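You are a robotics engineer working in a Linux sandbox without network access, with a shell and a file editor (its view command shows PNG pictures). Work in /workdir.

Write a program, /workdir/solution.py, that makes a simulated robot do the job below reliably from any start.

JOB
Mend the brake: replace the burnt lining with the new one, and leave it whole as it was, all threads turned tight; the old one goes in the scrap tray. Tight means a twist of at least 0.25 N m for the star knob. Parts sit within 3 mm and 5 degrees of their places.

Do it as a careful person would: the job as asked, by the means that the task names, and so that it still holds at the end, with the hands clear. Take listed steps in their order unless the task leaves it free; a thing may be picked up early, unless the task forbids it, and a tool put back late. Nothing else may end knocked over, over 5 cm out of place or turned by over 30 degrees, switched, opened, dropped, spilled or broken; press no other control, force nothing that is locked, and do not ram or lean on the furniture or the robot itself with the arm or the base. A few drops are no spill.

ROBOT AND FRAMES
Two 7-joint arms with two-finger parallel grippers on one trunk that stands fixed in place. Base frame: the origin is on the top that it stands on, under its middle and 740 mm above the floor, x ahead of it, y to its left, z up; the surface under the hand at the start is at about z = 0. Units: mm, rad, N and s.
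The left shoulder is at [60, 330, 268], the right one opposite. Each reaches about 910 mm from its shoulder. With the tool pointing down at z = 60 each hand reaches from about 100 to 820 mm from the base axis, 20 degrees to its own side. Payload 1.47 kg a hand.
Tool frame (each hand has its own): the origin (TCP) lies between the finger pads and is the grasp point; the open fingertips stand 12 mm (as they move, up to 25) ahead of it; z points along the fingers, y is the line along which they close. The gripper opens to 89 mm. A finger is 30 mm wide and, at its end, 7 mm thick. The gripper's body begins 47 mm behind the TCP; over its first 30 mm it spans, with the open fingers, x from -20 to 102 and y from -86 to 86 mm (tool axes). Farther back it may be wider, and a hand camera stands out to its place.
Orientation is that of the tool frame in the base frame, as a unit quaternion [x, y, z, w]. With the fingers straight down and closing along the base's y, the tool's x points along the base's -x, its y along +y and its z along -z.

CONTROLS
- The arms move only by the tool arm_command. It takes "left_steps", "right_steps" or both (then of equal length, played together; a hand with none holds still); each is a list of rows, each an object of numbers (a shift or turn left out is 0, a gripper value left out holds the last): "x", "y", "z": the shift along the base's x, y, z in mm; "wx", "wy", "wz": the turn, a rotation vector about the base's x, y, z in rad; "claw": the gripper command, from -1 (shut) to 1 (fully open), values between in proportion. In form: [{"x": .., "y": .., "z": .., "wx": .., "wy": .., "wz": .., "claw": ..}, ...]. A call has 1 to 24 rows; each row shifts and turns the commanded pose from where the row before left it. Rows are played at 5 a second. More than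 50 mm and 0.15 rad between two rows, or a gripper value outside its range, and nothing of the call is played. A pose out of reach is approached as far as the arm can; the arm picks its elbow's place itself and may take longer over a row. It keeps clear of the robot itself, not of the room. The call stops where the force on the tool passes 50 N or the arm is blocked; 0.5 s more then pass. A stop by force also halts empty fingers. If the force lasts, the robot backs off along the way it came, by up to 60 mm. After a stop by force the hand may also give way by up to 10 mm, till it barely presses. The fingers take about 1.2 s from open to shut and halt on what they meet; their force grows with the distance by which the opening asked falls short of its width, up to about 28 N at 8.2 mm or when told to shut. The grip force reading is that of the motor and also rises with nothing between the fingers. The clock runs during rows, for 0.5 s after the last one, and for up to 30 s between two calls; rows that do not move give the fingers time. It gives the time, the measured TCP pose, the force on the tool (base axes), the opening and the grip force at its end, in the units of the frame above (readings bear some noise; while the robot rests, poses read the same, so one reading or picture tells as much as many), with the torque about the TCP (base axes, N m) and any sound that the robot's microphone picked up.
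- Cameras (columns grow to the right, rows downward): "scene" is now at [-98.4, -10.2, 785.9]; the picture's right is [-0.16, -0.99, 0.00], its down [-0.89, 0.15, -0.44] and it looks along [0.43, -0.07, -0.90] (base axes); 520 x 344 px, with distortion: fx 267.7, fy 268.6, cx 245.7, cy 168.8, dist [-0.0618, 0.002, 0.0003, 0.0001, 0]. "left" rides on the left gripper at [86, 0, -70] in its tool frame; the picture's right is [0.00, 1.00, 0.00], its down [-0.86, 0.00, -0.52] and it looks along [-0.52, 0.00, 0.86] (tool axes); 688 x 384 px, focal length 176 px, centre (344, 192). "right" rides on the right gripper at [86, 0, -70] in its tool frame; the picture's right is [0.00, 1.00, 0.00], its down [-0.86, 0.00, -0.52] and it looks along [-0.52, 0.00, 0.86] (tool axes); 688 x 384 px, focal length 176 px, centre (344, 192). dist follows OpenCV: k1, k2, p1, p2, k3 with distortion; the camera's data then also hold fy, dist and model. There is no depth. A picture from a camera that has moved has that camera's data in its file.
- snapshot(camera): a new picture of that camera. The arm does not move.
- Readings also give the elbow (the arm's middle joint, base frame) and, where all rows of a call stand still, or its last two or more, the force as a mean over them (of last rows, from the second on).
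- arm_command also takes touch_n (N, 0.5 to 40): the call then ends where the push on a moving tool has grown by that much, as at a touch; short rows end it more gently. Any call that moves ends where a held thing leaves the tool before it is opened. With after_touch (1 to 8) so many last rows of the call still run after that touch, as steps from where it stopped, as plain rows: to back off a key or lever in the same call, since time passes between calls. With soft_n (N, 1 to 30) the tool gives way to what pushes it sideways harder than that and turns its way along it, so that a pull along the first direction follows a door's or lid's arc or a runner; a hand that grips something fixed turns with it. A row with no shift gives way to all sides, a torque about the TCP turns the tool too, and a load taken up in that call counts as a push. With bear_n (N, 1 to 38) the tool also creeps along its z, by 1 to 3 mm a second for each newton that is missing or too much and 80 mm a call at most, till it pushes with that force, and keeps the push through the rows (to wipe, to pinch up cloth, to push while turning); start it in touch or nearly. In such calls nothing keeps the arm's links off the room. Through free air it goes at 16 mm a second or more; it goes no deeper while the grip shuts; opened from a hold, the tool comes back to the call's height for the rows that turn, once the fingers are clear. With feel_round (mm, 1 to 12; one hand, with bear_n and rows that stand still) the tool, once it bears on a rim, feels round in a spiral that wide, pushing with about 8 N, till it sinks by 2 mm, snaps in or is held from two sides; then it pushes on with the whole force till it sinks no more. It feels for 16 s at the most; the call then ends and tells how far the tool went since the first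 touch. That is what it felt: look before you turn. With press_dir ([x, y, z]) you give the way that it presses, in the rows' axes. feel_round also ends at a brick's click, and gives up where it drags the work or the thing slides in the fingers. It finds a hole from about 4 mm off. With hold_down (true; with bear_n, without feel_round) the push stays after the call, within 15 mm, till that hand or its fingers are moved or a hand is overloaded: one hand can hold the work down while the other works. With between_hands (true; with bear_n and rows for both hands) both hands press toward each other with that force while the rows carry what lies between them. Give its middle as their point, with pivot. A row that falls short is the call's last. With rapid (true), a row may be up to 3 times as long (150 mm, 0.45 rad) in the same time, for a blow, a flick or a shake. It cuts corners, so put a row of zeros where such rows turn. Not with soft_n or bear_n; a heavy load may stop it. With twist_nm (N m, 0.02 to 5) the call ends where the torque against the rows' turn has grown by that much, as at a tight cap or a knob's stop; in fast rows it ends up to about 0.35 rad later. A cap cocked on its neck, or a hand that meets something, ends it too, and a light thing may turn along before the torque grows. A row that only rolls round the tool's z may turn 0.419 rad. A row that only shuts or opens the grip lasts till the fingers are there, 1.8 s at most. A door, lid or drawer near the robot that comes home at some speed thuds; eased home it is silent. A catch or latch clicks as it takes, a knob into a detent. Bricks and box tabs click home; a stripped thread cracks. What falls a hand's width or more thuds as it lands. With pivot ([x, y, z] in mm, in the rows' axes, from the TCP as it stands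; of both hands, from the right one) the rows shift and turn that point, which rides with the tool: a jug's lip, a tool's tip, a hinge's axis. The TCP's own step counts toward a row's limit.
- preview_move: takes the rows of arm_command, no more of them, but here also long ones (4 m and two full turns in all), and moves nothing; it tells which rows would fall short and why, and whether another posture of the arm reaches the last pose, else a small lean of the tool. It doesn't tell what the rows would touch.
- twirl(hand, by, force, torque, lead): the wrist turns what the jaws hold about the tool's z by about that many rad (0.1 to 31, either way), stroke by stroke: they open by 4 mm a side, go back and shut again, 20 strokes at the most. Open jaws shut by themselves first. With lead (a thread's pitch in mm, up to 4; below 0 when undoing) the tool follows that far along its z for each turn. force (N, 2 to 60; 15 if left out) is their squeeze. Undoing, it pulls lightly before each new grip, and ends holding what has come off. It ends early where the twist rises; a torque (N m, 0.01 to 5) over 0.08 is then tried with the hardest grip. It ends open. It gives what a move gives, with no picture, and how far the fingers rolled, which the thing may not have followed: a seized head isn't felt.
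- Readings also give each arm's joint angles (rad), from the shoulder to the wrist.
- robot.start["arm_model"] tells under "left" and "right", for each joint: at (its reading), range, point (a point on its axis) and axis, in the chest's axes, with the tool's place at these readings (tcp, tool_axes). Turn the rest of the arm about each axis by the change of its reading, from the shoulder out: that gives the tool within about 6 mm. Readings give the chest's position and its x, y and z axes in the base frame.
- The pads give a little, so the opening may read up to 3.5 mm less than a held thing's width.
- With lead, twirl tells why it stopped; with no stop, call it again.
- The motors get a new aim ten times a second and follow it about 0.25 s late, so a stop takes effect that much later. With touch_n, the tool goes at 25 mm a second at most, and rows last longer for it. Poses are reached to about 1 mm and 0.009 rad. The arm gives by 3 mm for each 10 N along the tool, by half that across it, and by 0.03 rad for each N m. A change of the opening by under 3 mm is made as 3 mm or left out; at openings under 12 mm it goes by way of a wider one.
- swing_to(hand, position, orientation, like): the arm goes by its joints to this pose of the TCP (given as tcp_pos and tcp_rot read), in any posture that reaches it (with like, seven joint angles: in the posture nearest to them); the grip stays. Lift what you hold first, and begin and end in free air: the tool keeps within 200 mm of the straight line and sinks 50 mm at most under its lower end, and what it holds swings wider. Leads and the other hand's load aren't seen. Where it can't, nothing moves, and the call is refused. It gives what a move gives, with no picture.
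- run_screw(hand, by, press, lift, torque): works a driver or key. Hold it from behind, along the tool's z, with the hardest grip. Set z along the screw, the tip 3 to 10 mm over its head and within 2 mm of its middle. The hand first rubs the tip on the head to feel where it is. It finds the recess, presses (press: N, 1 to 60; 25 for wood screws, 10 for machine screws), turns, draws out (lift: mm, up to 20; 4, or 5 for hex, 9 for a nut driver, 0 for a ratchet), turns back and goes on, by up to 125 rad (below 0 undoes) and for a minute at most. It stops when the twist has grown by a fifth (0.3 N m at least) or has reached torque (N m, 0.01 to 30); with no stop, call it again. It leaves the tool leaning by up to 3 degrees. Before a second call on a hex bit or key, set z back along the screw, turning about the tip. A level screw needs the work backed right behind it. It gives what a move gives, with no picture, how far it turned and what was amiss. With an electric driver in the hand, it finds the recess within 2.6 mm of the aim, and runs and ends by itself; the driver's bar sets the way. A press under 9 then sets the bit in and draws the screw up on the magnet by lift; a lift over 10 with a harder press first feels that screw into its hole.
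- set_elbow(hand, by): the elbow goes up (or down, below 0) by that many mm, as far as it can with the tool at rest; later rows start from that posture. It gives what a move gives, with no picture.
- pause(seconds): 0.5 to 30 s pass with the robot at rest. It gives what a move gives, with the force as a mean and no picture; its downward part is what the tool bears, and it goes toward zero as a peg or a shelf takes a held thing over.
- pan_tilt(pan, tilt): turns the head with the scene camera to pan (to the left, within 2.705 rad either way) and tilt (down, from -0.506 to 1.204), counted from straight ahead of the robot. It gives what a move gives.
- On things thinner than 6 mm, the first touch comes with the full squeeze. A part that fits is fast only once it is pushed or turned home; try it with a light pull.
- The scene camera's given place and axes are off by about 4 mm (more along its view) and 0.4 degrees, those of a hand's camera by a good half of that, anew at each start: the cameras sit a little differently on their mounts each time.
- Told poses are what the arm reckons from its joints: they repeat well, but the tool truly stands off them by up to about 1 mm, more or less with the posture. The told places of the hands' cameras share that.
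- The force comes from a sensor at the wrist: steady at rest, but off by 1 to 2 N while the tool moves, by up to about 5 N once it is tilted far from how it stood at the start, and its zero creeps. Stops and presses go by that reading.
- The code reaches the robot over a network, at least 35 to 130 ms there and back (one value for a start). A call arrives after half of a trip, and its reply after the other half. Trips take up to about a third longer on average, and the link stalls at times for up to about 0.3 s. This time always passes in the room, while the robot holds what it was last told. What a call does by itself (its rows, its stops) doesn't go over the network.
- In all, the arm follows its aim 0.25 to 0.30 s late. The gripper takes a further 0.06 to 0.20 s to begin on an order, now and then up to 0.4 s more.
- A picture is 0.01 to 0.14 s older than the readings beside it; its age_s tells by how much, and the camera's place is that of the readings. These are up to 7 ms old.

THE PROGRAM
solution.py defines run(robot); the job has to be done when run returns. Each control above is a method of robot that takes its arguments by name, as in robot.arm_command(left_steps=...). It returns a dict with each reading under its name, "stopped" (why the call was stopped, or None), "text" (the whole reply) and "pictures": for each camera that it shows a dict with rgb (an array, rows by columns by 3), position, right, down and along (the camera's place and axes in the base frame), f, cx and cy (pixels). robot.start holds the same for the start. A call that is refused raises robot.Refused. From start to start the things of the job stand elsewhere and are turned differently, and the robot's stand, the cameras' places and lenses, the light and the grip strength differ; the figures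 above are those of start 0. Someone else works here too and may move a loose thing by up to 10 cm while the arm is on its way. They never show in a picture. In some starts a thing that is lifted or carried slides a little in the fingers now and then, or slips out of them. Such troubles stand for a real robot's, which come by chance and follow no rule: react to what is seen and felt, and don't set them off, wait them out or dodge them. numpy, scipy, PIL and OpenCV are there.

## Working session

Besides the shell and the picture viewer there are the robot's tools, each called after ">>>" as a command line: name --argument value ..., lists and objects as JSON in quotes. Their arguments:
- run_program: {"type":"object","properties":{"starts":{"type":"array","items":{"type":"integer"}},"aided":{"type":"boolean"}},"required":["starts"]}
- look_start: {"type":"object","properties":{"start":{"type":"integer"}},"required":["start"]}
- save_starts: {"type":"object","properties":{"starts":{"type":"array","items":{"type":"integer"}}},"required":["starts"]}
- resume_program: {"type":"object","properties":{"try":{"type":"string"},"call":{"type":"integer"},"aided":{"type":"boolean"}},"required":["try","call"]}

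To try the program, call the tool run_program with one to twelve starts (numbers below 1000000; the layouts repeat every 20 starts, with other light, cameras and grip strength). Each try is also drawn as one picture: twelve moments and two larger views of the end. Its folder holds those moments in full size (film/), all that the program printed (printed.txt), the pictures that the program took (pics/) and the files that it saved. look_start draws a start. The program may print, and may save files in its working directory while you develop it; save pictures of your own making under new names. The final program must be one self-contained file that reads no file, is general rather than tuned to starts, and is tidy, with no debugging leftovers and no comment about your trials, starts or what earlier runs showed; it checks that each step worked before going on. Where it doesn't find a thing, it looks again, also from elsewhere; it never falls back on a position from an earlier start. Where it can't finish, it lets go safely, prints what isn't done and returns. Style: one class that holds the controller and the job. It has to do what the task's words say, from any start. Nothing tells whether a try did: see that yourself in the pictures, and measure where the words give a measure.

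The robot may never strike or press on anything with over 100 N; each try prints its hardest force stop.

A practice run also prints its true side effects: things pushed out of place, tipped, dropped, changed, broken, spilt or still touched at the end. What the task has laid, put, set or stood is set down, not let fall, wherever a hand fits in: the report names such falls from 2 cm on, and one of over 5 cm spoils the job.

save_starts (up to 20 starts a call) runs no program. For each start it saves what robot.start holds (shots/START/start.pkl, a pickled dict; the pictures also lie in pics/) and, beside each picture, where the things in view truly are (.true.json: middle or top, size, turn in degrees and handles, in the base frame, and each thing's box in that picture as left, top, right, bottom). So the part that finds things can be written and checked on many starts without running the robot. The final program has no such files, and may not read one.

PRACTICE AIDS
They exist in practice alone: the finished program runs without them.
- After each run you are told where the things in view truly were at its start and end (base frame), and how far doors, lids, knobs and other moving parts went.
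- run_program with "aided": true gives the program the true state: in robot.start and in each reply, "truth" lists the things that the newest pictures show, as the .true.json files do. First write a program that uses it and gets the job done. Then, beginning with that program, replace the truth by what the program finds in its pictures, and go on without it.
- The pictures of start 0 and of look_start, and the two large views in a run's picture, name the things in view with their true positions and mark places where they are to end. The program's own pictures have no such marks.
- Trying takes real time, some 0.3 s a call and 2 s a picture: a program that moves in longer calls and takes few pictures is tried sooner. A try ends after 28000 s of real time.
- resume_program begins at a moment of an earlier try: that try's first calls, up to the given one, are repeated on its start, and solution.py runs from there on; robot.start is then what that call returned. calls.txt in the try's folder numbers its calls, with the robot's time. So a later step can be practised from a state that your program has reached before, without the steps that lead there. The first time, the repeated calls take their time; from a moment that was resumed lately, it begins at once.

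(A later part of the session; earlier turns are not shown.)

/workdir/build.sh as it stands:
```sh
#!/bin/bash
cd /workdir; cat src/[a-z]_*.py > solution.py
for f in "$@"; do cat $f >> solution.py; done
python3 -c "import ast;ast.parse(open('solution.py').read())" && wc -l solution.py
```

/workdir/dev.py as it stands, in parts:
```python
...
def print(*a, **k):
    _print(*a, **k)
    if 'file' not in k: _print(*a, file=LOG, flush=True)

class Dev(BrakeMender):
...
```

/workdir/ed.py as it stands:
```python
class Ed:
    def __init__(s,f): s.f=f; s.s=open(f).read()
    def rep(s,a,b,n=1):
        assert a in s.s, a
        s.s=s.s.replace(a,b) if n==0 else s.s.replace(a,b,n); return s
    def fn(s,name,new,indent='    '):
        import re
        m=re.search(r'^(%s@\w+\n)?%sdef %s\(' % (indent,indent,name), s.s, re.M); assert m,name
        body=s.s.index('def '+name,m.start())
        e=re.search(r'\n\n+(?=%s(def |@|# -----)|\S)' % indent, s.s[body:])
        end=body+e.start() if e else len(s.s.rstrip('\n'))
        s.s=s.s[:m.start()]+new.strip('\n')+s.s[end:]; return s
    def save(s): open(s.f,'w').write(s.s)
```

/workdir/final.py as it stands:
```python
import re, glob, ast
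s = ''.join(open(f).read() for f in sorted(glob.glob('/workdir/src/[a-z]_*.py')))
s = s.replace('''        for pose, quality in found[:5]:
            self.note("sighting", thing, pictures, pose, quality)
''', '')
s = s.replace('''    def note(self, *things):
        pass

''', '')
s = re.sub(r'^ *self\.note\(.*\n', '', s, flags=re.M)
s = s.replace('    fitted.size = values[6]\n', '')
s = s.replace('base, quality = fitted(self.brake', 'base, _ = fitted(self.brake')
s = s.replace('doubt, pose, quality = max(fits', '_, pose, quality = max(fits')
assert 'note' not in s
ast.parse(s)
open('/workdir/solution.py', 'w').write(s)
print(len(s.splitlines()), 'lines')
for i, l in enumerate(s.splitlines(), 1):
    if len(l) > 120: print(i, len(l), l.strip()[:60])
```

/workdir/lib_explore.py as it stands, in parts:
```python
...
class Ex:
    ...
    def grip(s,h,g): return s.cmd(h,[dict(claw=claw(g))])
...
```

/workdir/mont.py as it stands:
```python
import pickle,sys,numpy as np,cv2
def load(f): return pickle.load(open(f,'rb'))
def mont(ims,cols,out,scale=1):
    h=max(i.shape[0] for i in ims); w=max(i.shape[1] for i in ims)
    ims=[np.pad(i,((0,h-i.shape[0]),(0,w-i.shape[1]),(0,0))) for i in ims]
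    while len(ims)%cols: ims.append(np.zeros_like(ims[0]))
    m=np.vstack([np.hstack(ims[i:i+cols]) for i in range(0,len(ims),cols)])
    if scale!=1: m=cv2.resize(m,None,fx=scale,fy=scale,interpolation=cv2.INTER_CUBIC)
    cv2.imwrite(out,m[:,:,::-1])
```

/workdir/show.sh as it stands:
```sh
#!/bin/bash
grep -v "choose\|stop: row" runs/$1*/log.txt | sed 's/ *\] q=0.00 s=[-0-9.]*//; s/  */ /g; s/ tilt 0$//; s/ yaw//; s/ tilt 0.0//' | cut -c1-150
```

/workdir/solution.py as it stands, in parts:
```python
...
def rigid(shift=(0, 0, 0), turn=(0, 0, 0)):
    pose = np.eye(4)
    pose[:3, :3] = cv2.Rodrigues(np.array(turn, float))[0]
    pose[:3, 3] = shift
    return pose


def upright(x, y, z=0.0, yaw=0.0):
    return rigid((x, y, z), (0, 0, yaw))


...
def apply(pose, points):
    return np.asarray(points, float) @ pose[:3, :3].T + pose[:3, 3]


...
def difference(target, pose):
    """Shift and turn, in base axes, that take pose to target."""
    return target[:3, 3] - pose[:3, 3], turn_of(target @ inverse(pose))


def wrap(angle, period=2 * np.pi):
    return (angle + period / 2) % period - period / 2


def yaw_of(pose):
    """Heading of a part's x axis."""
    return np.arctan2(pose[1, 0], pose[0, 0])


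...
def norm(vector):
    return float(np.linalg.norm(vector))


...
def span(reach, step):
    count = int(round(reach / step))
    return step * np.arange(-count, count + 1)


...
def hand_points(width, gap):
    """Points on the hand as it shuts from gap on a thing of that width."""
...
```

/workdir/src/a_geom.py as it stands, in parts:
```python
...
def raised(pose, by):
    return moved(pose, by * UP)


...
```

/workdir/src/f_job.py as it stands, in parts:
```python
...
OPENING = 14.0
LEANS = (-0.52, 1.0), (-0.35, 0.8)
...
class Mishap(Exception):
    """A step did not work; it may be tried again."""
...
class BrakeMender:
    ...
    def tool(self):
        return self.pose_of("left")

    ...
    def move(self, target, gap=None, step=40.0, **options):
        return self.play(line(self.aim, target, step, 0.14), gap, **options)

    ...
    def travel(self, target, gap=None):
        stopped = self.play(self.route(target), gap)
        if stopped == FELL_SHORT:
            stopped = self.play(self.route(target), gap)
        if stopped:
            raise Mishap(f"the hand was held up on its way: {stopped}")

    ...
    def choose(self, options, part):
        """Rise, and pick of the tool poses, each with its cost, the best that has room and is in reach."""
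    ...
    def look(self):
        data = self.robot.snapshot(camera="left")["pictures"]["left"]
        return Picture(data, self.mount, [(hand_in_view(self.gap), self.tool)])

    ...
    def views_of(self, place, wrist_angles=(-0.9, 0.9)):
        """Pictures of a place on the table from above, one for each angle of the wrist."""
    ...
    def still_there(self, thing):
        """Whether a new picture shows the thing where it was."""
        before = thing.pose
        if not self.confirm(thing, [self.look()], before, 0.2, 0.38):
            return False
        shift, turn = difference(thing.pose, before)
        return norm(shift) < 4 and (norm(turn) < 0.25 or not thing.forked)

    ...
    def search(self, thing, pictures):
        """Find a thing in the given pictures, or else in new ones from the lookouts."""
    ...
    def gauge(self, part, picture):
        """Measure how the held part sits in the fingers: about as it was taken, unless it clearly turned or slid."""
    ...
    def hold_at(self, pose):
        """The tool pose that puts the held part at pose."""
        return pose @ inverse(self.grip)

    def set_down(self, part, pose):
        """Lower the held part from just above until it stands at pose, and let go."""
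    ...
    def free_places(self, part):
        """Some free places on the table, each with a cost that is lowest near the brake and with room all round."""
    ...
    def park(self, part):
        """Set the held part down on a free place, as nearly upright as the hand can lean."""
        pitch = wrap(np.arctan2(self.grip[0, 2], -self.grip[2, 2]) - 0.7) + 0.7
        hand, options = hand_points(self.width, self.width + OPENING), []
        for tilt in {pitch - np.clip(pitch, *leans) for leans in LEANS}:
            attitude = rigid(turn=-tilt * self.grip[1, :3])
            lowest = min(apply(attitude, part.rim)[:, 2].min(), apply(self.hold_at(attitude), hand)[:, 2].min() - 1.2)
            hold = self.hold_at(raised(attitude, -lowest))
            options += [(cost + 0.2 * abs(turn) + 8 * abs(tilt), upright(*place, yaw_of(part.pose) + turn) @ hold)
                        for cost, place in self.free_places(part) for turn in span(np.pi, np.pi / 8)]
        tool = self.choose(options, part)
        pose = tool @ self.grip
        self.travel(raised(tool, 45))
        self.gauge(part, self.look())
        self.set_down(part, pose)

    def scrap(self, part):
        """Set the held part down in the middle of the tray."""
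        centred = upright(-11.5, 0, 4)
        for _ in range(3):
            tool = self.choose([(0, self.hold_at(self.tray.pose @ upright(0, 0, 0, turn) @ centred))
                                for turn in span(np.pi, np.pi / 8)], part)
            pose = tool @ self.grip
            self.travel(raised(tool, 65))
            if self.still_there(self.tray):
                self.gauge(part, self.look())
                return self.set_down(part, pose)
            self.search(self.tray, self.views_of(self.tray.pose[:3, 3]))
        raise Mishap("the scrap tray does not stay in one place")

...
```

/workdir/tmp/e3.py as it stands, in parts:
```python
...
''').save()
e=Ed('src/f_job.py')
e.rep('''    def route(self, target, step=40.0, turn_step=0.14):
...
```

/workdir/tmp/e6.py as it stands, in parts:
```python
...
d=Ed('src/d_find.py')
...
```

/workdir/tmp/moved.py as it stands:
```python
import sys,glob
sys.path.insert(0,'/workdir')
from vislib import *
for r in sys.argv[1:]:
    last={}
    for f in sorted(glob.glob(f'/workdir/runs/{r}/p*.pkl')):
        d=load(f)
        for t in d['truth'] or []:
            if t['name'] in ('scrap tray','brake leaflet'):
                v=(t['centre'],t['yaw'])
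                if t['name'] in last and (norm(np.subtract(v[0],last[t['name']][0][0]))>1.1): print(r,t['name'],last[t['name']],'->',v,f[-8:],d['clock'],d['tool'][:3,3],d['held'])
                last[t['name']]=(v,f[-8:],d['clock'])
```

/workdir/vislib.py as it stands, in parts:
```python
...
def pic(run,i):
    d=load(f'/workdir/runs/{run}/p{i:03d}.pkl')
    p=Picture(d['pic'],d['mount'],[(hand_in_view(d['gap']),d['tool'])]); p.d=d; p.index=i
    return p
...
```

```bash
cd /workdir && ./show.sh 041_start94 | sed -n '/TAKE spring/,/TAKE upper/p' | head -50 | cut -c1-130; echo; grep -B5 -A9 "Trying" runs/041_start105/log.txt | cut -c1-150; echo; grep -B4 -A7 "Trying" runs/041_start104/log.txt | cut -c1-150; python3 tmp/moved.py $(ls runs | grep ^041); grep -h twists runs/041_*/log.txt runs/039_*/log.txt | sed 's/.*\[0.0, 0.0,//; s/\] star.*//' | awk -F, '{print $(NF-1), $NF, NF}' | tr '\n' ';'
```

```text
 206.5 TAKE spring plate
 213.2 confirm spring plate [16] q=0.82 s=-0.2 [310.8 50.5 75. ] 0.4 | err [0.8 0.5 0. ] 0.0
 222.1 PARK spring plate
Trying again: the spring plate slipped out of the fingers.
 225.6 TAKE_STOCK spring plate
 234.7 SEARCH spring plate
 234.7 sighting spring plate [17, 18] q=0.77 s=0.0 [367.2 -27.5 32. ] -0.5 tilt 180.0 | err [ 1.2 0.5 32. ] -0.0 tilt 180
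 234.7 sighting spring plate [17, 18] q=0.56 s=0.0 [368.4 -30.1 33.7] 26.3 tilt 144.3 | err [ 2.4 -2.1 33.7] -0.0 tilt 180
 234.7 sighting spring plate [17, 18] q=0.41 s=0.0 [182.4 221. 11. ] 0.1 | err [-183.6 249. 11. ] -0.0 tilt 180
 234.7 sighting spring plate [17, 18] q=0.41 s=0.0 [366.5 -21.5 16.5] 10.0 tilt 36.8 | err [ 0.5 6.5 16.5] -0.0 tilt 180
 254.8 sighting spring plate [19, 20] q=0.87 s=-0.1 [367.3 -27.4 32. ] -0.6 tilt 180.0 | err [ 1.3 0.6 32. ] -0.0 tilt 180
 254.8 sighting spring plate [19, 20] q=0.50 s=-0.1 [366.8 -29.6 31.9] 0.0 tilt 138.8 | err [ 0.8 -1.6 31.9] -0.0 tilt 180
 254.8 sighting spring plate [19, 20] q=0.38 s=-0.1 [364.8 -28.6 18.6] -1.5 tilt 10.9 | err [-1.2 -0.6 18.6] 0.0 tilt 180
 254.8 confirm spring plate [19, 20] q=0.87 s=-0.2 [367.3 -27.4 32. ] -0.8 tilt 180.0 | err [ 1.3 0.6 32. ] -0.0 tilt 180
 254.8 TAKE spring plate
 262.4 confirm spring plate [21] q=0.71 s=-0.0 [367.2 -26.7 32. ] -0.7 tilt 180.0 | err [ 1.2 1.3 32. ] -0.0 tilt 180
 269.6 PARK spring plate
 275.8 gauge spring plate [22] q=0.66 s=-0.1 [445.3 50.5 69.8] 19.2 tilt 92.6 | err [-3.7 14.5 17.8] -0.0 tilt 93
 280.2 down spring plate [ [445.1 50.1 25. ] 19.1 tilt 92.6 | err [-2.9 15.1 17.5] -0.0 tilt 93 F [0.2, 0.1, -0.1] T [-0.02, -0.04
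 282.4 confirm spring plate [23] q=0.40 s=-0.0 [448.6 43.5 24.4] 17.5 tilt 92.8 | err [-1.4 15.5 19.9] 0.0 tilt 109
Trying again: the spring plate is not where it was put.
 282.4 TAKE_STOCK spring plate
 291.9 confirm spring plate [24, 25] q=0.48 s=0.0 [445.9 44.1 25.5] 15.7 tilt 94.8 | err [-4.1 16.1 21. ] 0.0 tilt 109
 291.9 TAKE spring plate
 297.0 confirm spring plate [26] q=0.38 s=0.0 [446.4 46.5 25.5] 15.4 tilt 94.8 | err [-3.6 18.5 21. ] 0.0 tilt 109
 304.2 PARK spring plate
 310.3 SLID spring plate [27] q=0.46 s=-0.0 [314.3 -86.8 58.1] 37.6 tilt 61.1 | err [-3.7 6.2 2.1] -0.0 tilt 52
 315.0 down spring plate [ [311. -83.1 49.7] 37.4 tilt 39.2 | err [-1. 1.9 -1.8] -0.0 tilt 30 F [-0.3, 0.1, -1.9] T [-0.02, -0.03,
Trying again: something lies where the spring plate was to go.
 315.0 TAKE_STOCK spring plate
 316.6 PARK spring plate
 320.3 SLID spring plate [28] q=0.75 s=0.0 [256.7 -76.4 69.4] 16.4 tilt 50.9 | err [-2.3 11.6 3.9] 0.0 tilt 52
 325.4 down spring plate [ [258. -80.3 18.5] 15.4 tilt 61.1 | err [-3. 13.7 6. ] -0.0 tilt 62 F [0.3, 0.1, -0.2] T [-0.01, 0.0, -0
 327.6 TAKE_STOCK spring plate
 338.9 confirm spring plate [29, 30] q=0.21 s=-0.0 [255.3 -73.1 22.3] 11.1 tilt 62.1 | err [ 1.3 -4.1 22.3] 0.0
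 338.9 SEARCH spring plate
 338.9 sighting spring plate [29, 30] q=0.83 s=0.1 [254.7 -68.7 -0. ] -0.5 | err [ 0.7 0.3 -0. ] 0.0
 338.9 sighting spring plate [29, 30] q=0.35 s=0.1 [183.8 219.8 11. ] -0.0 | err [-70.2 288.8 11. ] -0.0
 346.1 sighting spring plate [31, 32] q=0.80 s=-0.0 [254.8 -68.7 0. ] 0.4 | err [0.8 0.3 0. ] -0.0
 346.1 confirm spring plate [31, 32] q=0.80 s=-0.0 [254.8 -68.7 0. ] -0.0 | err [0.8 0.3 0. ] 0.0
 346.1 TAKE upper lining
 584.8 TAKE spring plate
 590.2 confirm spring plate [62] q=0.90 s=-0.2 [255.1 -68.6 0. ] 0.3 | err [1.1 0.4 0. ] 0.0
 597.6 THREAD_ON spring plate
 601.7 gauge spring plate [63] q=0.77 s=-0.1 [312. 50.3 131.3] 29.4 tilt 0.3 | err [1. 0.3 0.3] 0.0
 601.7 base brake [63] q=0.80 s=-0.0 [310.9 49.8 0. ] -0.2
 602.9 aligned spring plate [ [310.8 49.9 122.6] 29.4 tilt 0.2 | err [0.8 0.9 0.1] 0.0 tilt 0 F [0.4, 0.1, -1.5] T [-0.01, 0.02, -
 609.9 down spring plate [ [311. 49.8 75.3] 29.4 tilt 0.2 | err [1. 0.8 0.3] 0.0 tilt 0 F [0.1, 0.3, 1.5] T [0.05, 0.03, -0.01]
 612.0 confirm spring plate [64] q=0.88 s=-0.3 [310.8 49.6 75. ] 29.2 | err [0.8 0.6 0. ] -0.0
 612.0 TAKE star knob

 346.2   confirm new lining [31] q=0.64 s=-0.4 [444.6 148.2   0. ] yaw -155.9 tilt 0.0 | err [1.1 0.6 0. ] 0.1 tilt 0
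 346.2 TAKE new lining
 348.2   choose new lining [444.6  148.24  24.51] yaw 9 lean 0 wrist -2.54 j [ 0.5 -0.1  0.1]
 352.2   confirm new lining [32] q=0.82 s=0.1 [444.8 147.7   0. ] yaw -155.6 tilt 0.0 | err [1.3 0.1 0. ] 0.4 tilt 0
 356.8     stop: row 13  the force on the tool changed [445.5 147.5  30.8] F [0.1, 0.4, 1.3] T [0.02, -0.01, 0.0]
Trying again: the fingers met something on the way to the new lining.
 357.8 TAKE_STOCK new lining
 368.2   confirm new lining [33, 34] q=0.11 s=0.0 [445.8 139.7   0. ] yaw -85.5 tilt 0.0 | err [ -7.1 -72.    0. ] 75.5 tilt 0
 368.2   confirm brake disc [33, 34] q=0.91 s=-0.1 [444.9  48.7   0. ] yaw -40.8 tilt 0.0 | err [ 0.9 -0.3  0. ] 3.2 tilt 0
 368.2 SEARCH new lining
 368.2   sighting new lining [33, 34] q=0.86 s=-0.0 [454.  212.6  -0. ] yaw -161.3 tilt 0.0 | err [ 1.1  0.9 -0. ] -0.3 tilt 0
 368.2   sighting new lining [33, 34] q=0.45 s=-0.0 [210.1  13.5  11. ] yaw -2.4 tilt 0.0 | err [10.6  1.3 11. ] -1.4 tilt 0
 378.5   sighting new lining [35, 36] q=0.85 s=0.2 [454.3 212.6  -0. ] yaw -161.0 tilt 0.0 | err [ 1.5  0.8 -0. ] -0.0 tilt 0
 378.5   confirm new lining [35, 36] q=0.86 s=0.2 [454.3 212.6  -0. ] yaw -161.0 tilt 0.0 | err [ 1.4  0.8 -0. ] -0.0 tilt 0
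 378.5 TAKE new lining

 354.4   confirm new lining [32] q=0.82 s=-0.0 [310.9  50.6  40. ] yaw -0.3 tilt 0.0 | err [0.4 0.6 0. ] -0.3 tilt 0
 354.4 TAKE brake disc
 356.2   choose brake disc [326.45 278.93  24.87] yaw 180 lean 0 wrist 0.18 j [ 1.2 -0.3 -0.3]
 359.6   confirm brake disc [33] q=0.89 s=0.1 [326.7 279.8  -0. ] yaw 0.1 tilt 0.0 | err [ 0.7  0.8 -0. ] 1.1 tilt 0
Trying again: the fingers missed the brake disc.
 368.6 TAKE_STOCK brake disc
 378.0   confirm brake disc [34, 35] q=0.01 s=-0.0 [333.  275.9  -0. ] yaw 0.6 tilt 0.0 | err [71.  11.9 -0. ] -1.4 tilt 0
 378.0   confirm upper lining [34] q=0.96 s=-0.2 [432.5 178.5   0. ] yaw -67.3 tilt 0.0 | err [2.  0.9 0. ] -0.3 tilt 0
 378.0   confirm star knob [34, 35] q=0.93 s=-0.3 [335.7 183.2   0. ] yaw -105.3 tilt 0.0 | err [1.7 1.2 0. ] -1.3 tilt 0
 378.0 SEARCH brake disc
 378.0   sighting brake disc [34, 35] q=0.98 s=-0.0 [263.7 265.   -0. ] yaw 2.5 tilt 0.0 | err [ 1.7  1.  -0. ] 0.5 tilt 0
 386.6   sighting brake disc [36, 37] q=0.96 s=0.0 [263.7 264.9  -0. ] yaw 2.5 tilt 0.0 | err [ 1.7  0.9 -0. ] 0.5 tilt 0
 0.5  0.55 13; 0.47  0.56 15; 0.42  0.48 15; 0.45  0.42 11; 0.54  0.47 19; 0.44  0.47 10; 0.43  0.42 11; 0.47  0.48 15; 0.3  0.48 14; 0.44  0.48 16; 0.53  0.5 13; 0.45  0.43 11; 0.53  0.49 16; 0.76  0.73 21; 0.53  0.6 14; 0.49  0.44 15; 0.46  0.48 15; 0.57  0.52 12; 0.52  0.63 17; 0.47  0.46 15; 0.42  0.44 10; 0.48  0.5 13; 0.42  0.46 14; 0.32  0.44 10;
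```

```bash
cd /workdir && grep -h "0.76, 0.73" runs/041_*/log.txt runs/039_*/log.txt | cut -c1-200; awk '$1>=291 && $1<=328' runs/041_start94/log.txt | cut -c1-190; cat > tmp/v6.py <<'EOF'
import sys; sys.path.insert(0,'/workdir')
from vislib import *
ims=[]
for i in (26,27,28):
    p=pic('041_start94',i); print(i,p.d['tool'][:3,3],p.d['tool'][:3,2],p.d['tool'][:3,0],p.d['gap'])
    ims.append(p.rgb.astype(np.uint8)[::-1,::-1][:,120:568])
cv2.imwrite('/workdir/tmp/v6.png',np.hstack(ims)[...,::-1])
EOF
python3 tmp/v6.py
```

```text
 599.2   twists [0.0, 0.0, -0.04, -0.05, -0.01, -0.1, -0.05, 0.15, 0.13, 0.16, -0.1, -0.11, 0.17, 0.16, 0.27, 0.24, 0.25, 0.25, 0.32, 0.28, 0.25, 0.76, 0.73] star knob [] q=0.00 s=0.0
 291.9   confirm spring plate [24, 25] q=0.48 s=0.0 [445.9  44.1  25.5] yaw 15.7 tilt 94.8 | err [-4.1 16.1 21. ] 0.0 tilt 109
 291.9 TAKE spring plate
 291.9   choose spring plate [447.03  40.27  41.41] yaw 106 lean 0 wrist -0.65 j [ 0.4 -0.   0.3]
 297.0   confirm spring plate [26] q=0.38 s=0.0 [446.4  46.5  25.5] yaw 15.4 tilt 94.8 | err [-3.6 18.5 21. ] 0.0 tilt 109
 304.2 PARK spring plate
 305.9   choose spring plate [302.71 -72.62  26.67] yaw 126 lean 57 wrist 0.08 j [0.3 0.1 0.3]
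 310.3   SLID spring plate [27] q=0.46 s=-0.0 [314.3 -86.8  58.1] yaw 37.6 tilt 61.1 | err [-3.7  6.2  2.1] -0.0 tilt 52
 313.9     stop: row 4 (the arm was blocked (forearm o [298.2 -65.2  54.6] F [0.5, -0.4, -2.0] T [-0.02, -0.02, -0.01]
 315.0     stop: row 3 (the arm was blocked (forearm o [297.9 -65.8  55.9] F [-0.3, 0.1, -1.9] T [-0.02, -0.03, 0.05]
 315.0   down spring plate [] q=0.00 s=-0.0 [311.  -83.1  49.7] yaw 37.4 tilt 39.2 | err [-1.   1.9 -1.8] -0.0 tilt 30 F [-0.3, 0.1, -1.9] T [-0.02, -0.03, 0.05]
 315.0 TAKE_STOCK spring plate
 316.6 PARK spring plate
 316.6   choose spring plate [252.97 -62.95  34.87] yaw 103 lean 57 wrist -0.24 j [-0.2  2.1  1.5]
 320.3   SLID spring plate [28] q=0.75 s=0.0 [256.7 -76.4  69.4] yaw 16.4 tilt 50.9 | err [-2.3 11.6  3.9] 0.0 tilt 52
 325.4     stop: row 8 (the force on the tool changed  [254.6 -68.7  31.2] F [0.3, 0.1, -0.2] T [-0.01, 0.0, -0.02]
 325.4   down spring plate [] q=0.00 s=0.0 [258.  -80.3  18.5] yaw 15.4 tilt 61.1 | err [-3.  13.7  6. ] -0.0 tilt 62 F [0.3, 0.1, -0.2] T [-0.01, 0.0, -0.02]
 327.6 TAKE_STOCK spring plate
26 [446.2  40.2  91.1] [ 0.  0. -1.] [ 0.27 -0.96 -0.  ] 62.0
27 [303.4 -72.7  71.9] [ 0.49 -0.69 -0.54] [ 0.31 -0.44  0.84] 48.0
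28 [252.9 -62.8  79.8] [ 0.21 -0.82 -0.54] [ 0.1  -0.53  0.84] 47.6
```

View /workdir/tmp/v6.png

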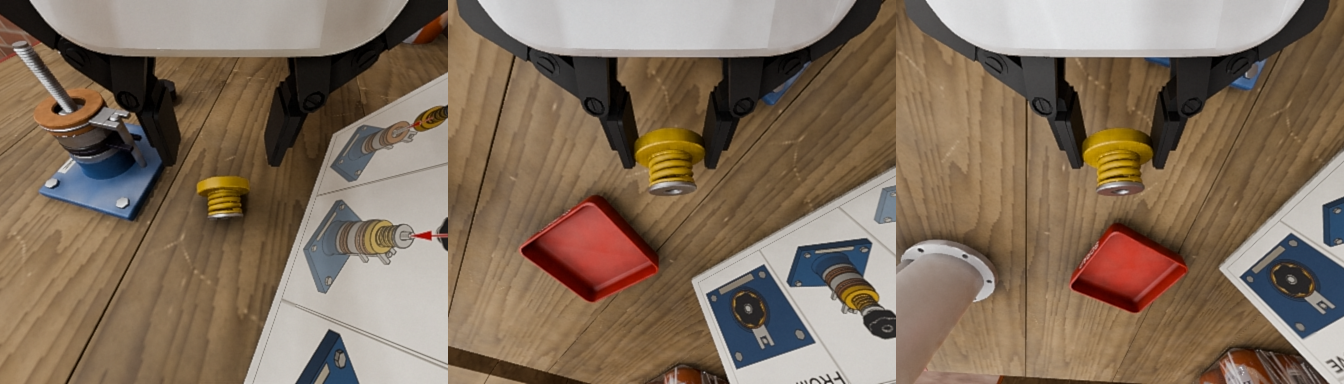

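```bash
cd /workdir && grep -n " 30[4-9]\.\| 31[0-6]\." runs/041_start94/calls.txt | head -20; grep -l "blocked" runs/0[23]*/log.txt runs/04*/log.txt; grep -h "blocked" runs/0[23]*/log.txt runs/04*/log.txt | cut -c1-130
```

```text
161:161 304.2 s arm_command
162:162 305.9 s arm_command
163:163 306.0 s preview_move
164:164 310.3 s arm_command
165:165 310.4 s snapshot
166:166 313.9 s arm_command
167:167 315.0 s arm_command
168:168 316.6 s arm_command
169:169 316.6 s preview_move
170:170 316.7 s preview_move
runs/041_start94/log.txt
 313.9     stop: row 4 (the arm was blocked (forearm o [298.2 -65.2  54.6] F [0.5, -0.4, -2.0] T [-0.02, -0.02, -0.01]
 315.0     stop: row 3 (the arm was blocked (forearm o [297.9 -65.8  55.9] F [-0.3, 0.1, -1.9] T [-0.02, -0.03, 0.05]
```

```bash
cd /workdir && cat > tmp/r1.py <<'EOF'

def run(robot):
    d = Dev(robot)
    print(d.tool[:3,3], d.reading['left_joint angles'], d.reading['left_elbow'])
    d.move(raised(d.aim, -20)); print(d.reading['stopped'], d.tool[:3,3], d.reading['left_joint angles'], d.reading['left_elbow'])
    d.move(raised(d.aim, -10), step=4, touch_n=5); print(d.reading['stopped'], d.tool[:3,3], d.reading['left_joint angles'], d.reading['left_elbow'])
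EOF
./build.sh dev.py tmp/r1.py
```

```text
1636 solution.py
```

>>> resume_program --try "041_start94" --call 165 --aided true

```text
start 94: the program ran to its end; ended at 312 s after 2 calls; force stops 0; side effects: rb cup is still touched; picture: runs/042_start94/film.png
truly, at the start (base frame, mm): lining middle [171.0, 241.0, 6.0], turned 21.0 degrees; brake disc middle [310.0, 50.0, 58.0], turned -90.0 degrees; lining middle [322.0, 50.0, 69.0], turned -90.0 degrees; spring plate middle [310.0, 50.0, 91.0], turned -90.0 degrees; star knob middle [310.0, 50.0, 119.0], turned -90.0 degrees; burnt lining middle [322.0, 50.0, 46.0], turned -90.0 degrees; scrap top [315.0, -266.0, 4.0], turned -111.0 degrees; brake leaflet middle [602.0, -58.0, 133.0], turned -104.0 degrees; scrap tray middle [315.0, -266.0, 13.0], turned -111.0 degrees
truly, at the end (base frame, mm): lining middle [171.0, 241.0, 6.0], turned 21.0 degrees; lining middle [322.0, 50.0, 70.0], turned -90.0 degrees; spring plate middle [317.0, -93.0, 42.0], turned 33.0 degrees; burnt lining middle [322.0, 50.0, 46.0], turned -90.0 degrees; scrap top [315.0, -266.0, 4.0], turned -111.0 degrees; scrap tray middle [315.0, -266.0, 13.0], turned -111.0 degrees; brake leaflet middle [602.0, -58.0, 133.0], turned -104.0 degrees
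[303.1 -72.6  71.8] [1.58, 0.611, -0.501, 2.751, 0.021, -1.129, 0.34] [83.0, 124.0, 482.1]
None [303.3 -72.6  51.7] [1.555, 0.703, -0.468, 2.716, 0.035, -1.18, 0.365] [87.0, 105.0, 461.0]
None [302.9 -72.1  41.5] [1.546, 0.747, -0.452, 2.698, 0.044, -1.204, 0.375] [88.8, 96.9, 450.9]
```

```bash
cd /workdir && cat > tmp/r1.py <<'EOF'

def run(robot):
    d = Dev(robot)
    print(d.reading['stopped'], d.tool[:3,3], d.tool[:3,2], d.reading['left_joint angles'], d.reading['left_elbow'])
EOF
./build.sh dev.py tmp/r1.py
```

```text
1634 solution.py
```

>>> resume_program --try "041_start94" --call 166 --aided true

```text
start 94: the program ran to its end; ended at 314 s after 0 calls; force stops 0; side effects: rb cup is still touched; picture: runs/043_start94/film.png
truly, at the start (base frame, mm): lining middle [171.0, 241.0, 6.0], turned 21.0 degrees; brake disc middle [310.0, 50.0, 58.0], turned -90.0 degrees; lining middle [322.0, 50.0, 69.0], turned -90.0 degrees; spring plate middle [310.0, 50.0, 91.0], turned -90.0 degrees; star knob middle [310.0, 50.0, 119.0], turned -90.0 degrees; burnt lining middle [322.0, 50.0, 46.0], turned -90.0 degrees; scrap top [315.0, -266.0, 4.0], turned -111.0 degrees; brake leaflet middle [602.0, -58.0, 133.0], turned -104.0 degrees; scrap tray middle [315.0, -266.0, 13.0], turned -111.0 degrees
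truly, at the end (base frame, mm): lining middle [171.0, 241.0, 6.0], turned 21.0 degrees; lining middle [322.0, 51.0, 70.0], turned -91.0 degrees; spring plate middle [312.0, -84.0, 66.0], turned 30.0 degrees; star knob middle [309.0, 181.0, 12.0], turned 167.0 degrees; burnt lining middle [322.0, 50.0, 46.0], turned -90.0 degrees; scrap top [315.0, -266.0, 4.0], turned -111.0 degrees; scrap tray middle [315.0, -266.0, 13.0], turned -111.0 degrees; brake leaflet middle [602.0, -58.0, 133.0], turned -104.0 degrees
stopped in row 4 (left hand): the arm was blocked (forearm on something outside); the commanded pose is now the measured one [298.3 -65.3  54.5] [ 0.57 -0.8  -0.19] [-0.049, 1.679, 0.923, 2.581, -0.405, -1.641, -1.339] [349.9, 302.0, 205.1]
```

```bash
cd /workdir && cat > tmp/e4.py <<'EOF'
import sys; sys.path.insert(0,'/workdir')
from ed import Ed
e=Ed('src/f_job.py')
e.fn('park','''
    def table_options(self, part):
        """Tool poses, each with its cost, that set the held part on the table as upright as the hand can lean."""
        pitch = wrap(np.arctan2(self.grip[0, 2], -self.grip[2, 2]) - 0.7) + 0.7
        hand, options = hand_points(self.width, self.width + OPENING), []
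        for tilt in {pitch - np.clip(pitch, *leans) for leans in LEANS}:
            attitude = rigid(turn=-tilt * self.grip[1, :3])
            lowest = min(apply(attitude, part.rim)[:, 2].min(), apply(self.hold_at(attitude), hand)[:, 2].min() - 1.2)
            hold = self.hold_at(raised(attitude, -lowest))
            options += [(cost + 0.2 * abs(turn) + 8 * abs(tilt), upright(*place, yaw_of(part.pose) + turn) @ hold)
                        for cost, place in self.free_places(part) for turn in span(np.pi, np.pi / 8)]
        return options

    def tray_options(self, part):
        """Tool poses, each with its cost, that set the held lining in the middle of the tray."""
        centred = upright(-part.rim[:, 0].max() + 14.5, 0, 4)
        return [(0, self.hold_at(self.tray.pose @ upright(0, 0, 0, turn) @ centred)) for turn in span(np.pi, np.pi / 8)]

    def hover(self, part, options, height):
        """Carry the held part to that height over the best of the options. Returns the pose that it is to have there.

        If it then sits askew in the fingers, so that the hand would have to lean otherwise, the choice is made anew.
        """
        for _ in range(2):
            tool = self.choose(options(), part)
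            pose = tool @ self.grip
            self.travel(raised(tool, height))
            self.gauge(part, self.look())
            if norm(difference(self.hold_at(pose), tool)[1][:2]) < 0.15:
                break
        return pose

    def park(self, part):
        self.set_down(part, self.hover(part, lambda: self.table_options(part), 45))
'''.replace('''    def tray_options(self, part):
        """Tool poses, each with its cost, that set the held lining in the middle of the tray."""
        centred = upright(-part.rim[:, 0].max() + 14.5, 0, 4)
''','''    def tray_options(self):
        """Tool poses, each with its cost, that set the held lining in the middle of the tray."""
        centred = upright(-11.5, 0, 4)
''').replace('def table_options(self, part):','def table_options(self):').replace('''        pitch = wrap(np.arctan2(self.grip[0, 2], -self.grip[2, 2]) - 0.7) + 0.7
''','''        part, pitch = self.held, wrap(np.arctan2(self.grip[0, 2], -self.grip[2, 2]) - 0.7) + 0.7
''').replace('lambda: self.table_options(part)','self.table_options'))
e.fn('scrap','''
    def scrap(self, part):
        for _ in range(3):
            pose = self.hover(part, self.tray_options, 65)
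            if self.still_there(self.tray):
                return self.set_down(part, pose)
            self.search(self.tray, self.views_of(self.tray.pose[:3, 3]))
        raise Mishap("the scrap tray does not stay in one place")
''')
e.save()
EOF
python3 tmp/e4.py && python3 final.py && sed -n '/def table_options/,/building up/p' solution.py; cat dev2.py
```

```text
1550 lines
    def table_options(self):
        """Tool poses, each with its cost, that set the held part on the table as upright as the hand can lean."""
        part, pitch = self.held, wrap(np.arctan2(self.grip[0, 2], -self.grip[2, 2]) - 0.7) + 0.7
        hand, options = hand_points(self.width, self.width + OPENING), []
        for tilt in {pitch - np.clip(pitch, *leans) for leans in LEANS}:
            attitude = rigid(turn=-tilt * self.grip[1, :3])
            lowest = min(apply(attitude, part.rim)[:, 2].min(), apply(self.hold_at(attitude), hand)[:, 2].min() - 1.2)
            hold = self.hold_at(raised(attitude, -lowest))
            options += [(cost + 0.2 * abs(turn) + 8 * abs(tilt), upright(*place, yaw_of(part.pose) + turn) @ hold)
                        for cost, place in self.free_places(part) for turn in span(np.pi, np.pi / 8)]
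        return options

    def tray_options(self):
        """Tool poses, each with its cost, that set the held lining in the middle of the tray."""
        centred = upright(-11.5, 0, 4)
        return [(0, self.hold_at(self.tray.pose @ upright(0, 0, 0, turn) @ centred)) for turn in span(np.pi, np.pi / 8)]

    def hover(self, part, options, height):
        """Carry the held part to that height over the best of the options. Returns the pose that it is to have there.

        If it then sits askew in the fingers, so that the hand would have to lean otherwise, the choice is made anew.
        """
        for _ in range(2):
            tool = self.choose(options(), part)
            pose = tool @ self.grip
            self.travel(raised(tool, height))
            self.gauge(part, self.look())
            if norm(difference(self.hold_at(pose), tool)[1][:2]) < 0.15:
                break
        return pose

    def park(self, part):
        self.set_down(part, self.hover(part, self.table_options, 45))

    def scrap(self, part):
        for _ in range(3):
            pose = self.hover(part, self.tray_options, 65)
            if self.still_there(self.tray):
                return self.set_down(part, pose)
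            self.search(self.tray, self.views_of(self.tray.pose[:3, 3]))
        raise Mishap("the scrap tray does not stay in one place")

    # ------------------------------------------------------------ building up


# ---- drop harness
def run(robot):
    d = Dev(robot); t0 = time.process_time()
    rng = np.random.default_rng(int(abs(robot.start['left_tcp_pos'][0] * 1000 + robot.start['pictures']['left']['rgb'].sum())) % 10000)
    try:
        d.get_ready()
        spring = d.stack[3]
        for part in (d.knob, spring):
            d.bring(part, d.park, d.is_parked)
        for k in range(NDROPS):
            part = (d.knob, spring)[k % 2]
            try:
                d.take(part)
                here = d.tool
                goal = d.brake.pose[:3, 3] + rng.normal(0, 15, 3) * [1, 1, 0]
                target = moved(here, np.r_[goal[:2] - here[:2, 3], 178 - here[2, 3]])
                if PITCHED:
                    target = pointing_down(*here[:2, 3], 130, bearing(here) + np.pi, rng.uniform(*PITCHED))
                    d.travel(target)
                    d.held = None
                    d.play([d.aim], d.width + OPENING)
                else:
                    poses = d.route(target)
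                    rows = rows_for(d.aim, poses)
                    at = rng.integers(1, len(rows))
                    rows[at]['claw'] = float(2 * (d.width + 3) / FULL_GAP - 1)
                    d.reading = robot.arm_command(left_steps=rows); d.aim = d.tool
                d.held = part.pose = None
                d.reading = robot.pause(seconds=1)
                d.look()
                t = [t for t in d.truth if t['name'] == part.name]
                print('DROP', part.name, d.tool[:3, 3], [(x.get('centre'), x.get('tilt')) for x in t])
                d.recover(part)
                print('  found', part.pose[:3, 3], round(np.degrees(tilt_of(part.pose))))
                if not d.is_parked(part):
                    d.bring(part, d.park, d.is_parked)
                    t = [t for t in d.truth if t['name'] == part.name]
                    print('  righted', part.pose[:3, 3], [(x.get('centre'), x.get('tilt')) for x in t])
            except Mishap as m:
                print('MISHAP', m); d.recover(part)
    except Exception:
        print(traceback.format_exc()[-600:])
    np.save('clutter.npy', d.clutter)
    print('pictures', Dev.count, 'cpu', round(time.process_time() - t0))
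NDROPS = 6
PITCHED = None
```

```bash
cd /workdir && ./build.sh dev.py dev2.py
```

```text
1690 solution.py
```

>>> run_program --starts '[94,83,109,112]' --aided true

```text
start 94: the program ran to its end; ended at 857 s after 502 calls; force stops 0; side effects: rb cup was dropped, not set down; picture: runs/044_start94/film.png
truly, at the start (base frame, mm): lining middle [171.0, 241.0, 6.0], turned 21.0 degrees; brake disc middle [310.0, 50.0, 58.0], turned -90.0 degrees; lining middle [322.0, 50.0, 69.0], turned -90.0 degrees; spring plate middle [310.0, 50.0, 91.0], turned -90.0 degrees; star knob middle [310.0, 50.0, 119.0], turned -90.0 degrees; burnt lining middle [322.0, 50.0, 46.0], turned -90.0 degrees; scrap top [315.0, -266.0, 4.0], turned -111.0 degrees; brake leaflet middle [602.0, -58.0, 133.0], turned -104.0 degrees; scrap tray middle [315.0, -266.0, 13.0], turned -111.0 degrees
truly, at the end (base frame, mm): 
DROP star knob [345.8  80.3 178.3] [([365.0, 173.0, 12.0], 180)]
  found [365.41 172.59  24.  ] 180
Trying again: the star knob is not where it was put.
Trying again: the star knob is not where it was.
Trying again: the star knob is not where it was.
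Trying again: the star knob is not where it was.
Trying again: the star knob is not where it was.
Trying again: the fingers missed the star knob.
  righted [289.81 212.08  -0.01] [([289.0, 213.0, 12.0], 0)]
DROP spring plate [335.4  61.1 178.1] [([426.0, 97.0, 16.0], 0)]
  found [426.89  97.47   0.02] 0
DROP star knob [325.9  58.4 178.1] [([309.0, 164.0, 12.0], 180)]
  found [309.52 163.28  24.  ] 180
  righted [310.39 -82.63  -0.  ] [([309.0, -83.0, 12.0], 0)]
DROP spring plate [319.5  53.9 178.7] [([392.0, 36.0, 20.0], 109)]
  found [399.27  23.73  24.94] 111
Trying again: the spring plate is not where it was put.
  righted [320.07 179.16   0.01] [([320.0, 180.0, 16.0], 0)]
DROP star knob [330.7  60.1 179. ] []
  found [558.27 208.57   0.  ] 0
DROP spring plate [281.9  57.1 178.2] []
  found [149.53 149.01   0.01] 0
pictures 113 cpu 160

start 83: the program ran to its end; ended at 874 s after 472 calls; force stops 0; side effects: none; picture: runs/044_start83/film.png
truly, at the start (base frame, mm): lining middle [212.0, 223.0, 6.0], turned -65.0 degrees; brake disc middle [260.0, 100.0, 58.0], turned -90.0 degrees; lining middle [272.0, 100.0, 69.0], turned -90.0 degrees; spring plate middle [260.0, 100.0, 91.0], turned -90.0 degrees; star knob middle [260.0, 100.0, 119.0], turned -90.0 degrees; burnt lining middle [272.0, 100.0, 46.0], turned -90.0 degrees; scrap top [214.0, -81.0, 4.0], turned -78.0 degrees; brake leaflet middle [545.0, -25.0, 133.0], turned -79.0 degrees
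truly, at the end (base frame, mm): lining middle [212.0, 223.0, 6.0], turned -64.0 degrees; brake disc middle [260.0, 100.0, 58.0], turned -90.0 degrees; lining middle [272.0, 100.0, 70.0], turned -90.0 degrees; spring plate middle [300.0, 15.0, 16.0], turned -132.0 degrees; star knob middle [446.0, -85.0, 23.0], turned 101.0 degrees; burnt lining middle [272.0, 100.0, 46.0], turned -90.0 degrees; scrap top [213.0, -82.0, 4.0], turned -78.0 degrees; scrap tray middle [213.0, -82.0, 13.0], turned -78.0 degrees; brake leaflet middle [545.0, -25.0, 133.0], turned -79.0 degrees
DROP star knob [276.7  80.3 178.9] [([219.0, 229.0, 23.0], 0)]
  found [218.15 229.59  10.99] 0
  righted [324.55 231.78   0.  ] [([325.0, 231.0, 12.0], 0)]
DROP spring plate [272.  112.2 178.8] [([315.0, -13.0, 16.0], 0)]
  found [314.29 -12.42   0.03] 0
DROP star knob [239.2 100.  178.8] [([304.0, 387.0, 12.0], 180)]
  found [303.62 387.87  24.01] 180
Trying again: the star knob slipped out of the fingers.
Trying again: the star knob is not where it was put.
  righted [323.31 233.17   0.  ] [([324.0, 233.0, 12.0], 0)]
DROP spring plate [249.7 129.3 177.8] [([300.0, 15.0, 16.0], 0)]
  found [299.29  15.65   0.01] 0
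DROP star knob [284.5 114.1 178.7] [([446.0, -85.0, 23.0], 90)]

    ~~~~~~~~~~~~~~~^^^^^^
  File "solution.py", line 1630, in method
    return getattr(BrakeMender, name)(self, *a, **k)
           ~~~~~~~~~~~~~~~~~~~~~~~~~~^^^^^^^^^^^^^^^
  File "solution.py", line 1140, in take_stock
    self.search(thing, pictures)
    ~~~~~~~~~~~^^^^^^^^^^^^^^^^^
  File "solution.py", line 1630, in method
    return getattr(BrakeMender, name)(self, *a, **k)
           ~~~~~~~~~~~~~~~~~~~~~~~~~~^^^^^^^^^^^^^^^
  File "solution.py", line 1120, in search
    raise Hopeless(f"the {thing.name} is nowhere to be seen")
<run_path>.Hopeless: the star knob is nowhere to be seen

pictures 108 cpu 220

start 109: the program ran to its end; ended at 482 s after 300 calls; force stops 0; side effects: none; picture: runs/044_start109/film.png
truly, at the start (base frame, mm): lining middle [307.0, 268.0, 6.0], turned 83.0 degrees; brake disc middle [310.0, 100.0, 58.0], turned -90.0 degrees; lining middle [322.0, 100.0, 69.0], turned -90.0 degrees; spring plate middle [310.0, 100.0, 91.0], turned -90.0 degrees; star knob middle [310.0, 100.0, 119.0], turned -90.0 degrees; burnt lining middle [322.0, 100.0, 46.0], turned -90.0 degrees; scrap top [226.0, -163.0, 4.0], turned -123.0 degrees; brake leaflet middle [556.0, 127.0, 133.0], turned -92.0 degrees; scrap tray middle [226.0, -163.0, 13.0], turned -123.0 degrees; wrapped toilet roll middle [742.0, 630.0, 49.0], turned -5.0 degrees
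truly, at the end (base frame, mm): lining middle [307.0, 268.0, 6.0], turned 83.0 degrees; brake disc middle [310.0, 100.0, 58.0], turned -90.0 degrees; lining middle [322.0, 101.0, 70.0], turned -93.0 degrees; spring plate middle [197.0, 12.0, 16.0], turned -93.0 degrees; star knob middle [388.0, -31.0, 16.0], turned 152.0 degrees; burnt lining middle [322.0, 100.0, 46.0], turned -90.0 degrees; scrap top [226.0, -163.0, 4.0], turned -123.0 degrees; brake leaflet middle [556.0, 127.0, 133.0], turned -92.0 degrees; scrap tray middle [226.0, -163.0, 13.0], turned -123.0 degrees
DROP star knob [337.8 117.4 178.1] [([325.0, -31.0, 12.0], 0)]
  found [326.77 -32.46  -0.01] 0
DROP spring plate [338.3 101.3 178.1] [([197.0, 12.0, 16.0], 0)]
  found [198.27  10.54   0.01] 0
DROP star knob [311.2  82.2 178.2] [([357.0, -200.0, 12.0], 180)]
  found [ 358.58 -201.14   24.01] 180
Trying again: there is no room for the hand at the star knob.
Trying again: there is no room for the hand at the star knob.
Trying again: there is no room for the hand at the star knob.
Trying again: there is no room for the hand at the star knob.
Trying again: there is no room for the hand at the star knob.
Trying again: there is no room for the hand at the star knob.
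Traceback (most recent call last):
  File "solution.py", line 1680, in run
    d.bring(part, d.park, d.is_parked)
    ~~~~~~~^^^^^^^^^^^^^^^^^^^^^^^^^^^
  File "solution.py", line 1510, in bring
    raise Hopeless(f"the {part.name} could not be put in its place")
<run_path>.Hopeless: the star knob could not be put in its place

pictures 63 cpu 77

start 112: the program ran to its end; ended at 878 s after 483 calls; force stops 0; side effects: none; picture: runs/044_start112/film.png
truly, at the start (base frame, mm): lining middle [209.0, 369.0, 6.0], turned -63.0 degrees; brake disc middle [260.0, 50.0, 58.0], turned -90.0 degrees; lining middle [272.0, 50.0, 69.0], turned -90.0 degrees; spring plate middle [260.0, 50.0, 91.0], turned -90.0 degrees; star knob middle [260.0, 50.0, 119.0], turned -90.0 degrees; burnt lining middle [272.0, 50.0, 46.0], turned -90.0 degrees; scrap top [224.0, -209.0, 4.0], turned -113.0 degrees; brake leaflet middle [541.0, -54.0, 133.0], turned -90.0 degrees
truly, at the end (base frame, mm): lining middle [209.0, 369.0, 6.0], turned -63.0 degrees; brake disc middle [260.0, 50.0, 58.0], turned -90.0 degrees; lining middle [271.0, 51.0, 70.0], turned -92.0 degrees; spring plate middle [289.0, -94.0, 16.0], turned 109.0 degrees; star knob middle [292.0, 192.0, 12.0], turned -152.0 degrees; burnt lining middle [272.0, 50.0, 46.0], turned -90.0 degrees; scrap top [224.0, -209.0, 4.0], turned -113.0 degrees; scrap tray middle [224.0, -209.0, 13.0], turned -113.0 degrees; brake leaflet middle [541.0, -54.0, 133.0], turned -90.0 degrees
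DROP star knob [255.9  43.6 177.9] [([243.0, 168.0, 12.0], 180)]
  found [242.45 167.16  23.99] 180
Trying again: the star knob slipped out of the fingers.
Trying again: the star knob slipped out of the fingers.
  righted [287.38 182.52   0.  ] [([288.0, 183.0, 12.0], 0)]
DROP spring plate [253.   43.4 178.3] [([315.0, -119.0, 16.0], 0)]
  found [ 314.68 -119.78   -0.01] 0
DROP star knob [266.   39.6 178.1] [([289.0, 183.0, 12.0], 0)]
  found [289.29 181.95  -0.02] 0
DROP spring plate [268.5  80.8 178.1] [([315.0, -100.0, 16.0], 0)]
  found [ 314.84 -100.92   -0.01] 0
DROP star knob [246.9  57.6 178.3] [([292.0, 192.0, 12.0], 0)]
  found [291.65 190.83  -0.02] 0
DROP spring plate [260.8  55.4 178.3] [([330.0, -28.0, 20.0], 109)]
  found [342.61 -35.67  25.5 ] 110
Trying again: the spring plate is not where it was put.
  righted [288.44 -95.18  -0.01] [([289.0, -94.0, 16.0], 0)]
pictures 104 cpu 179
```

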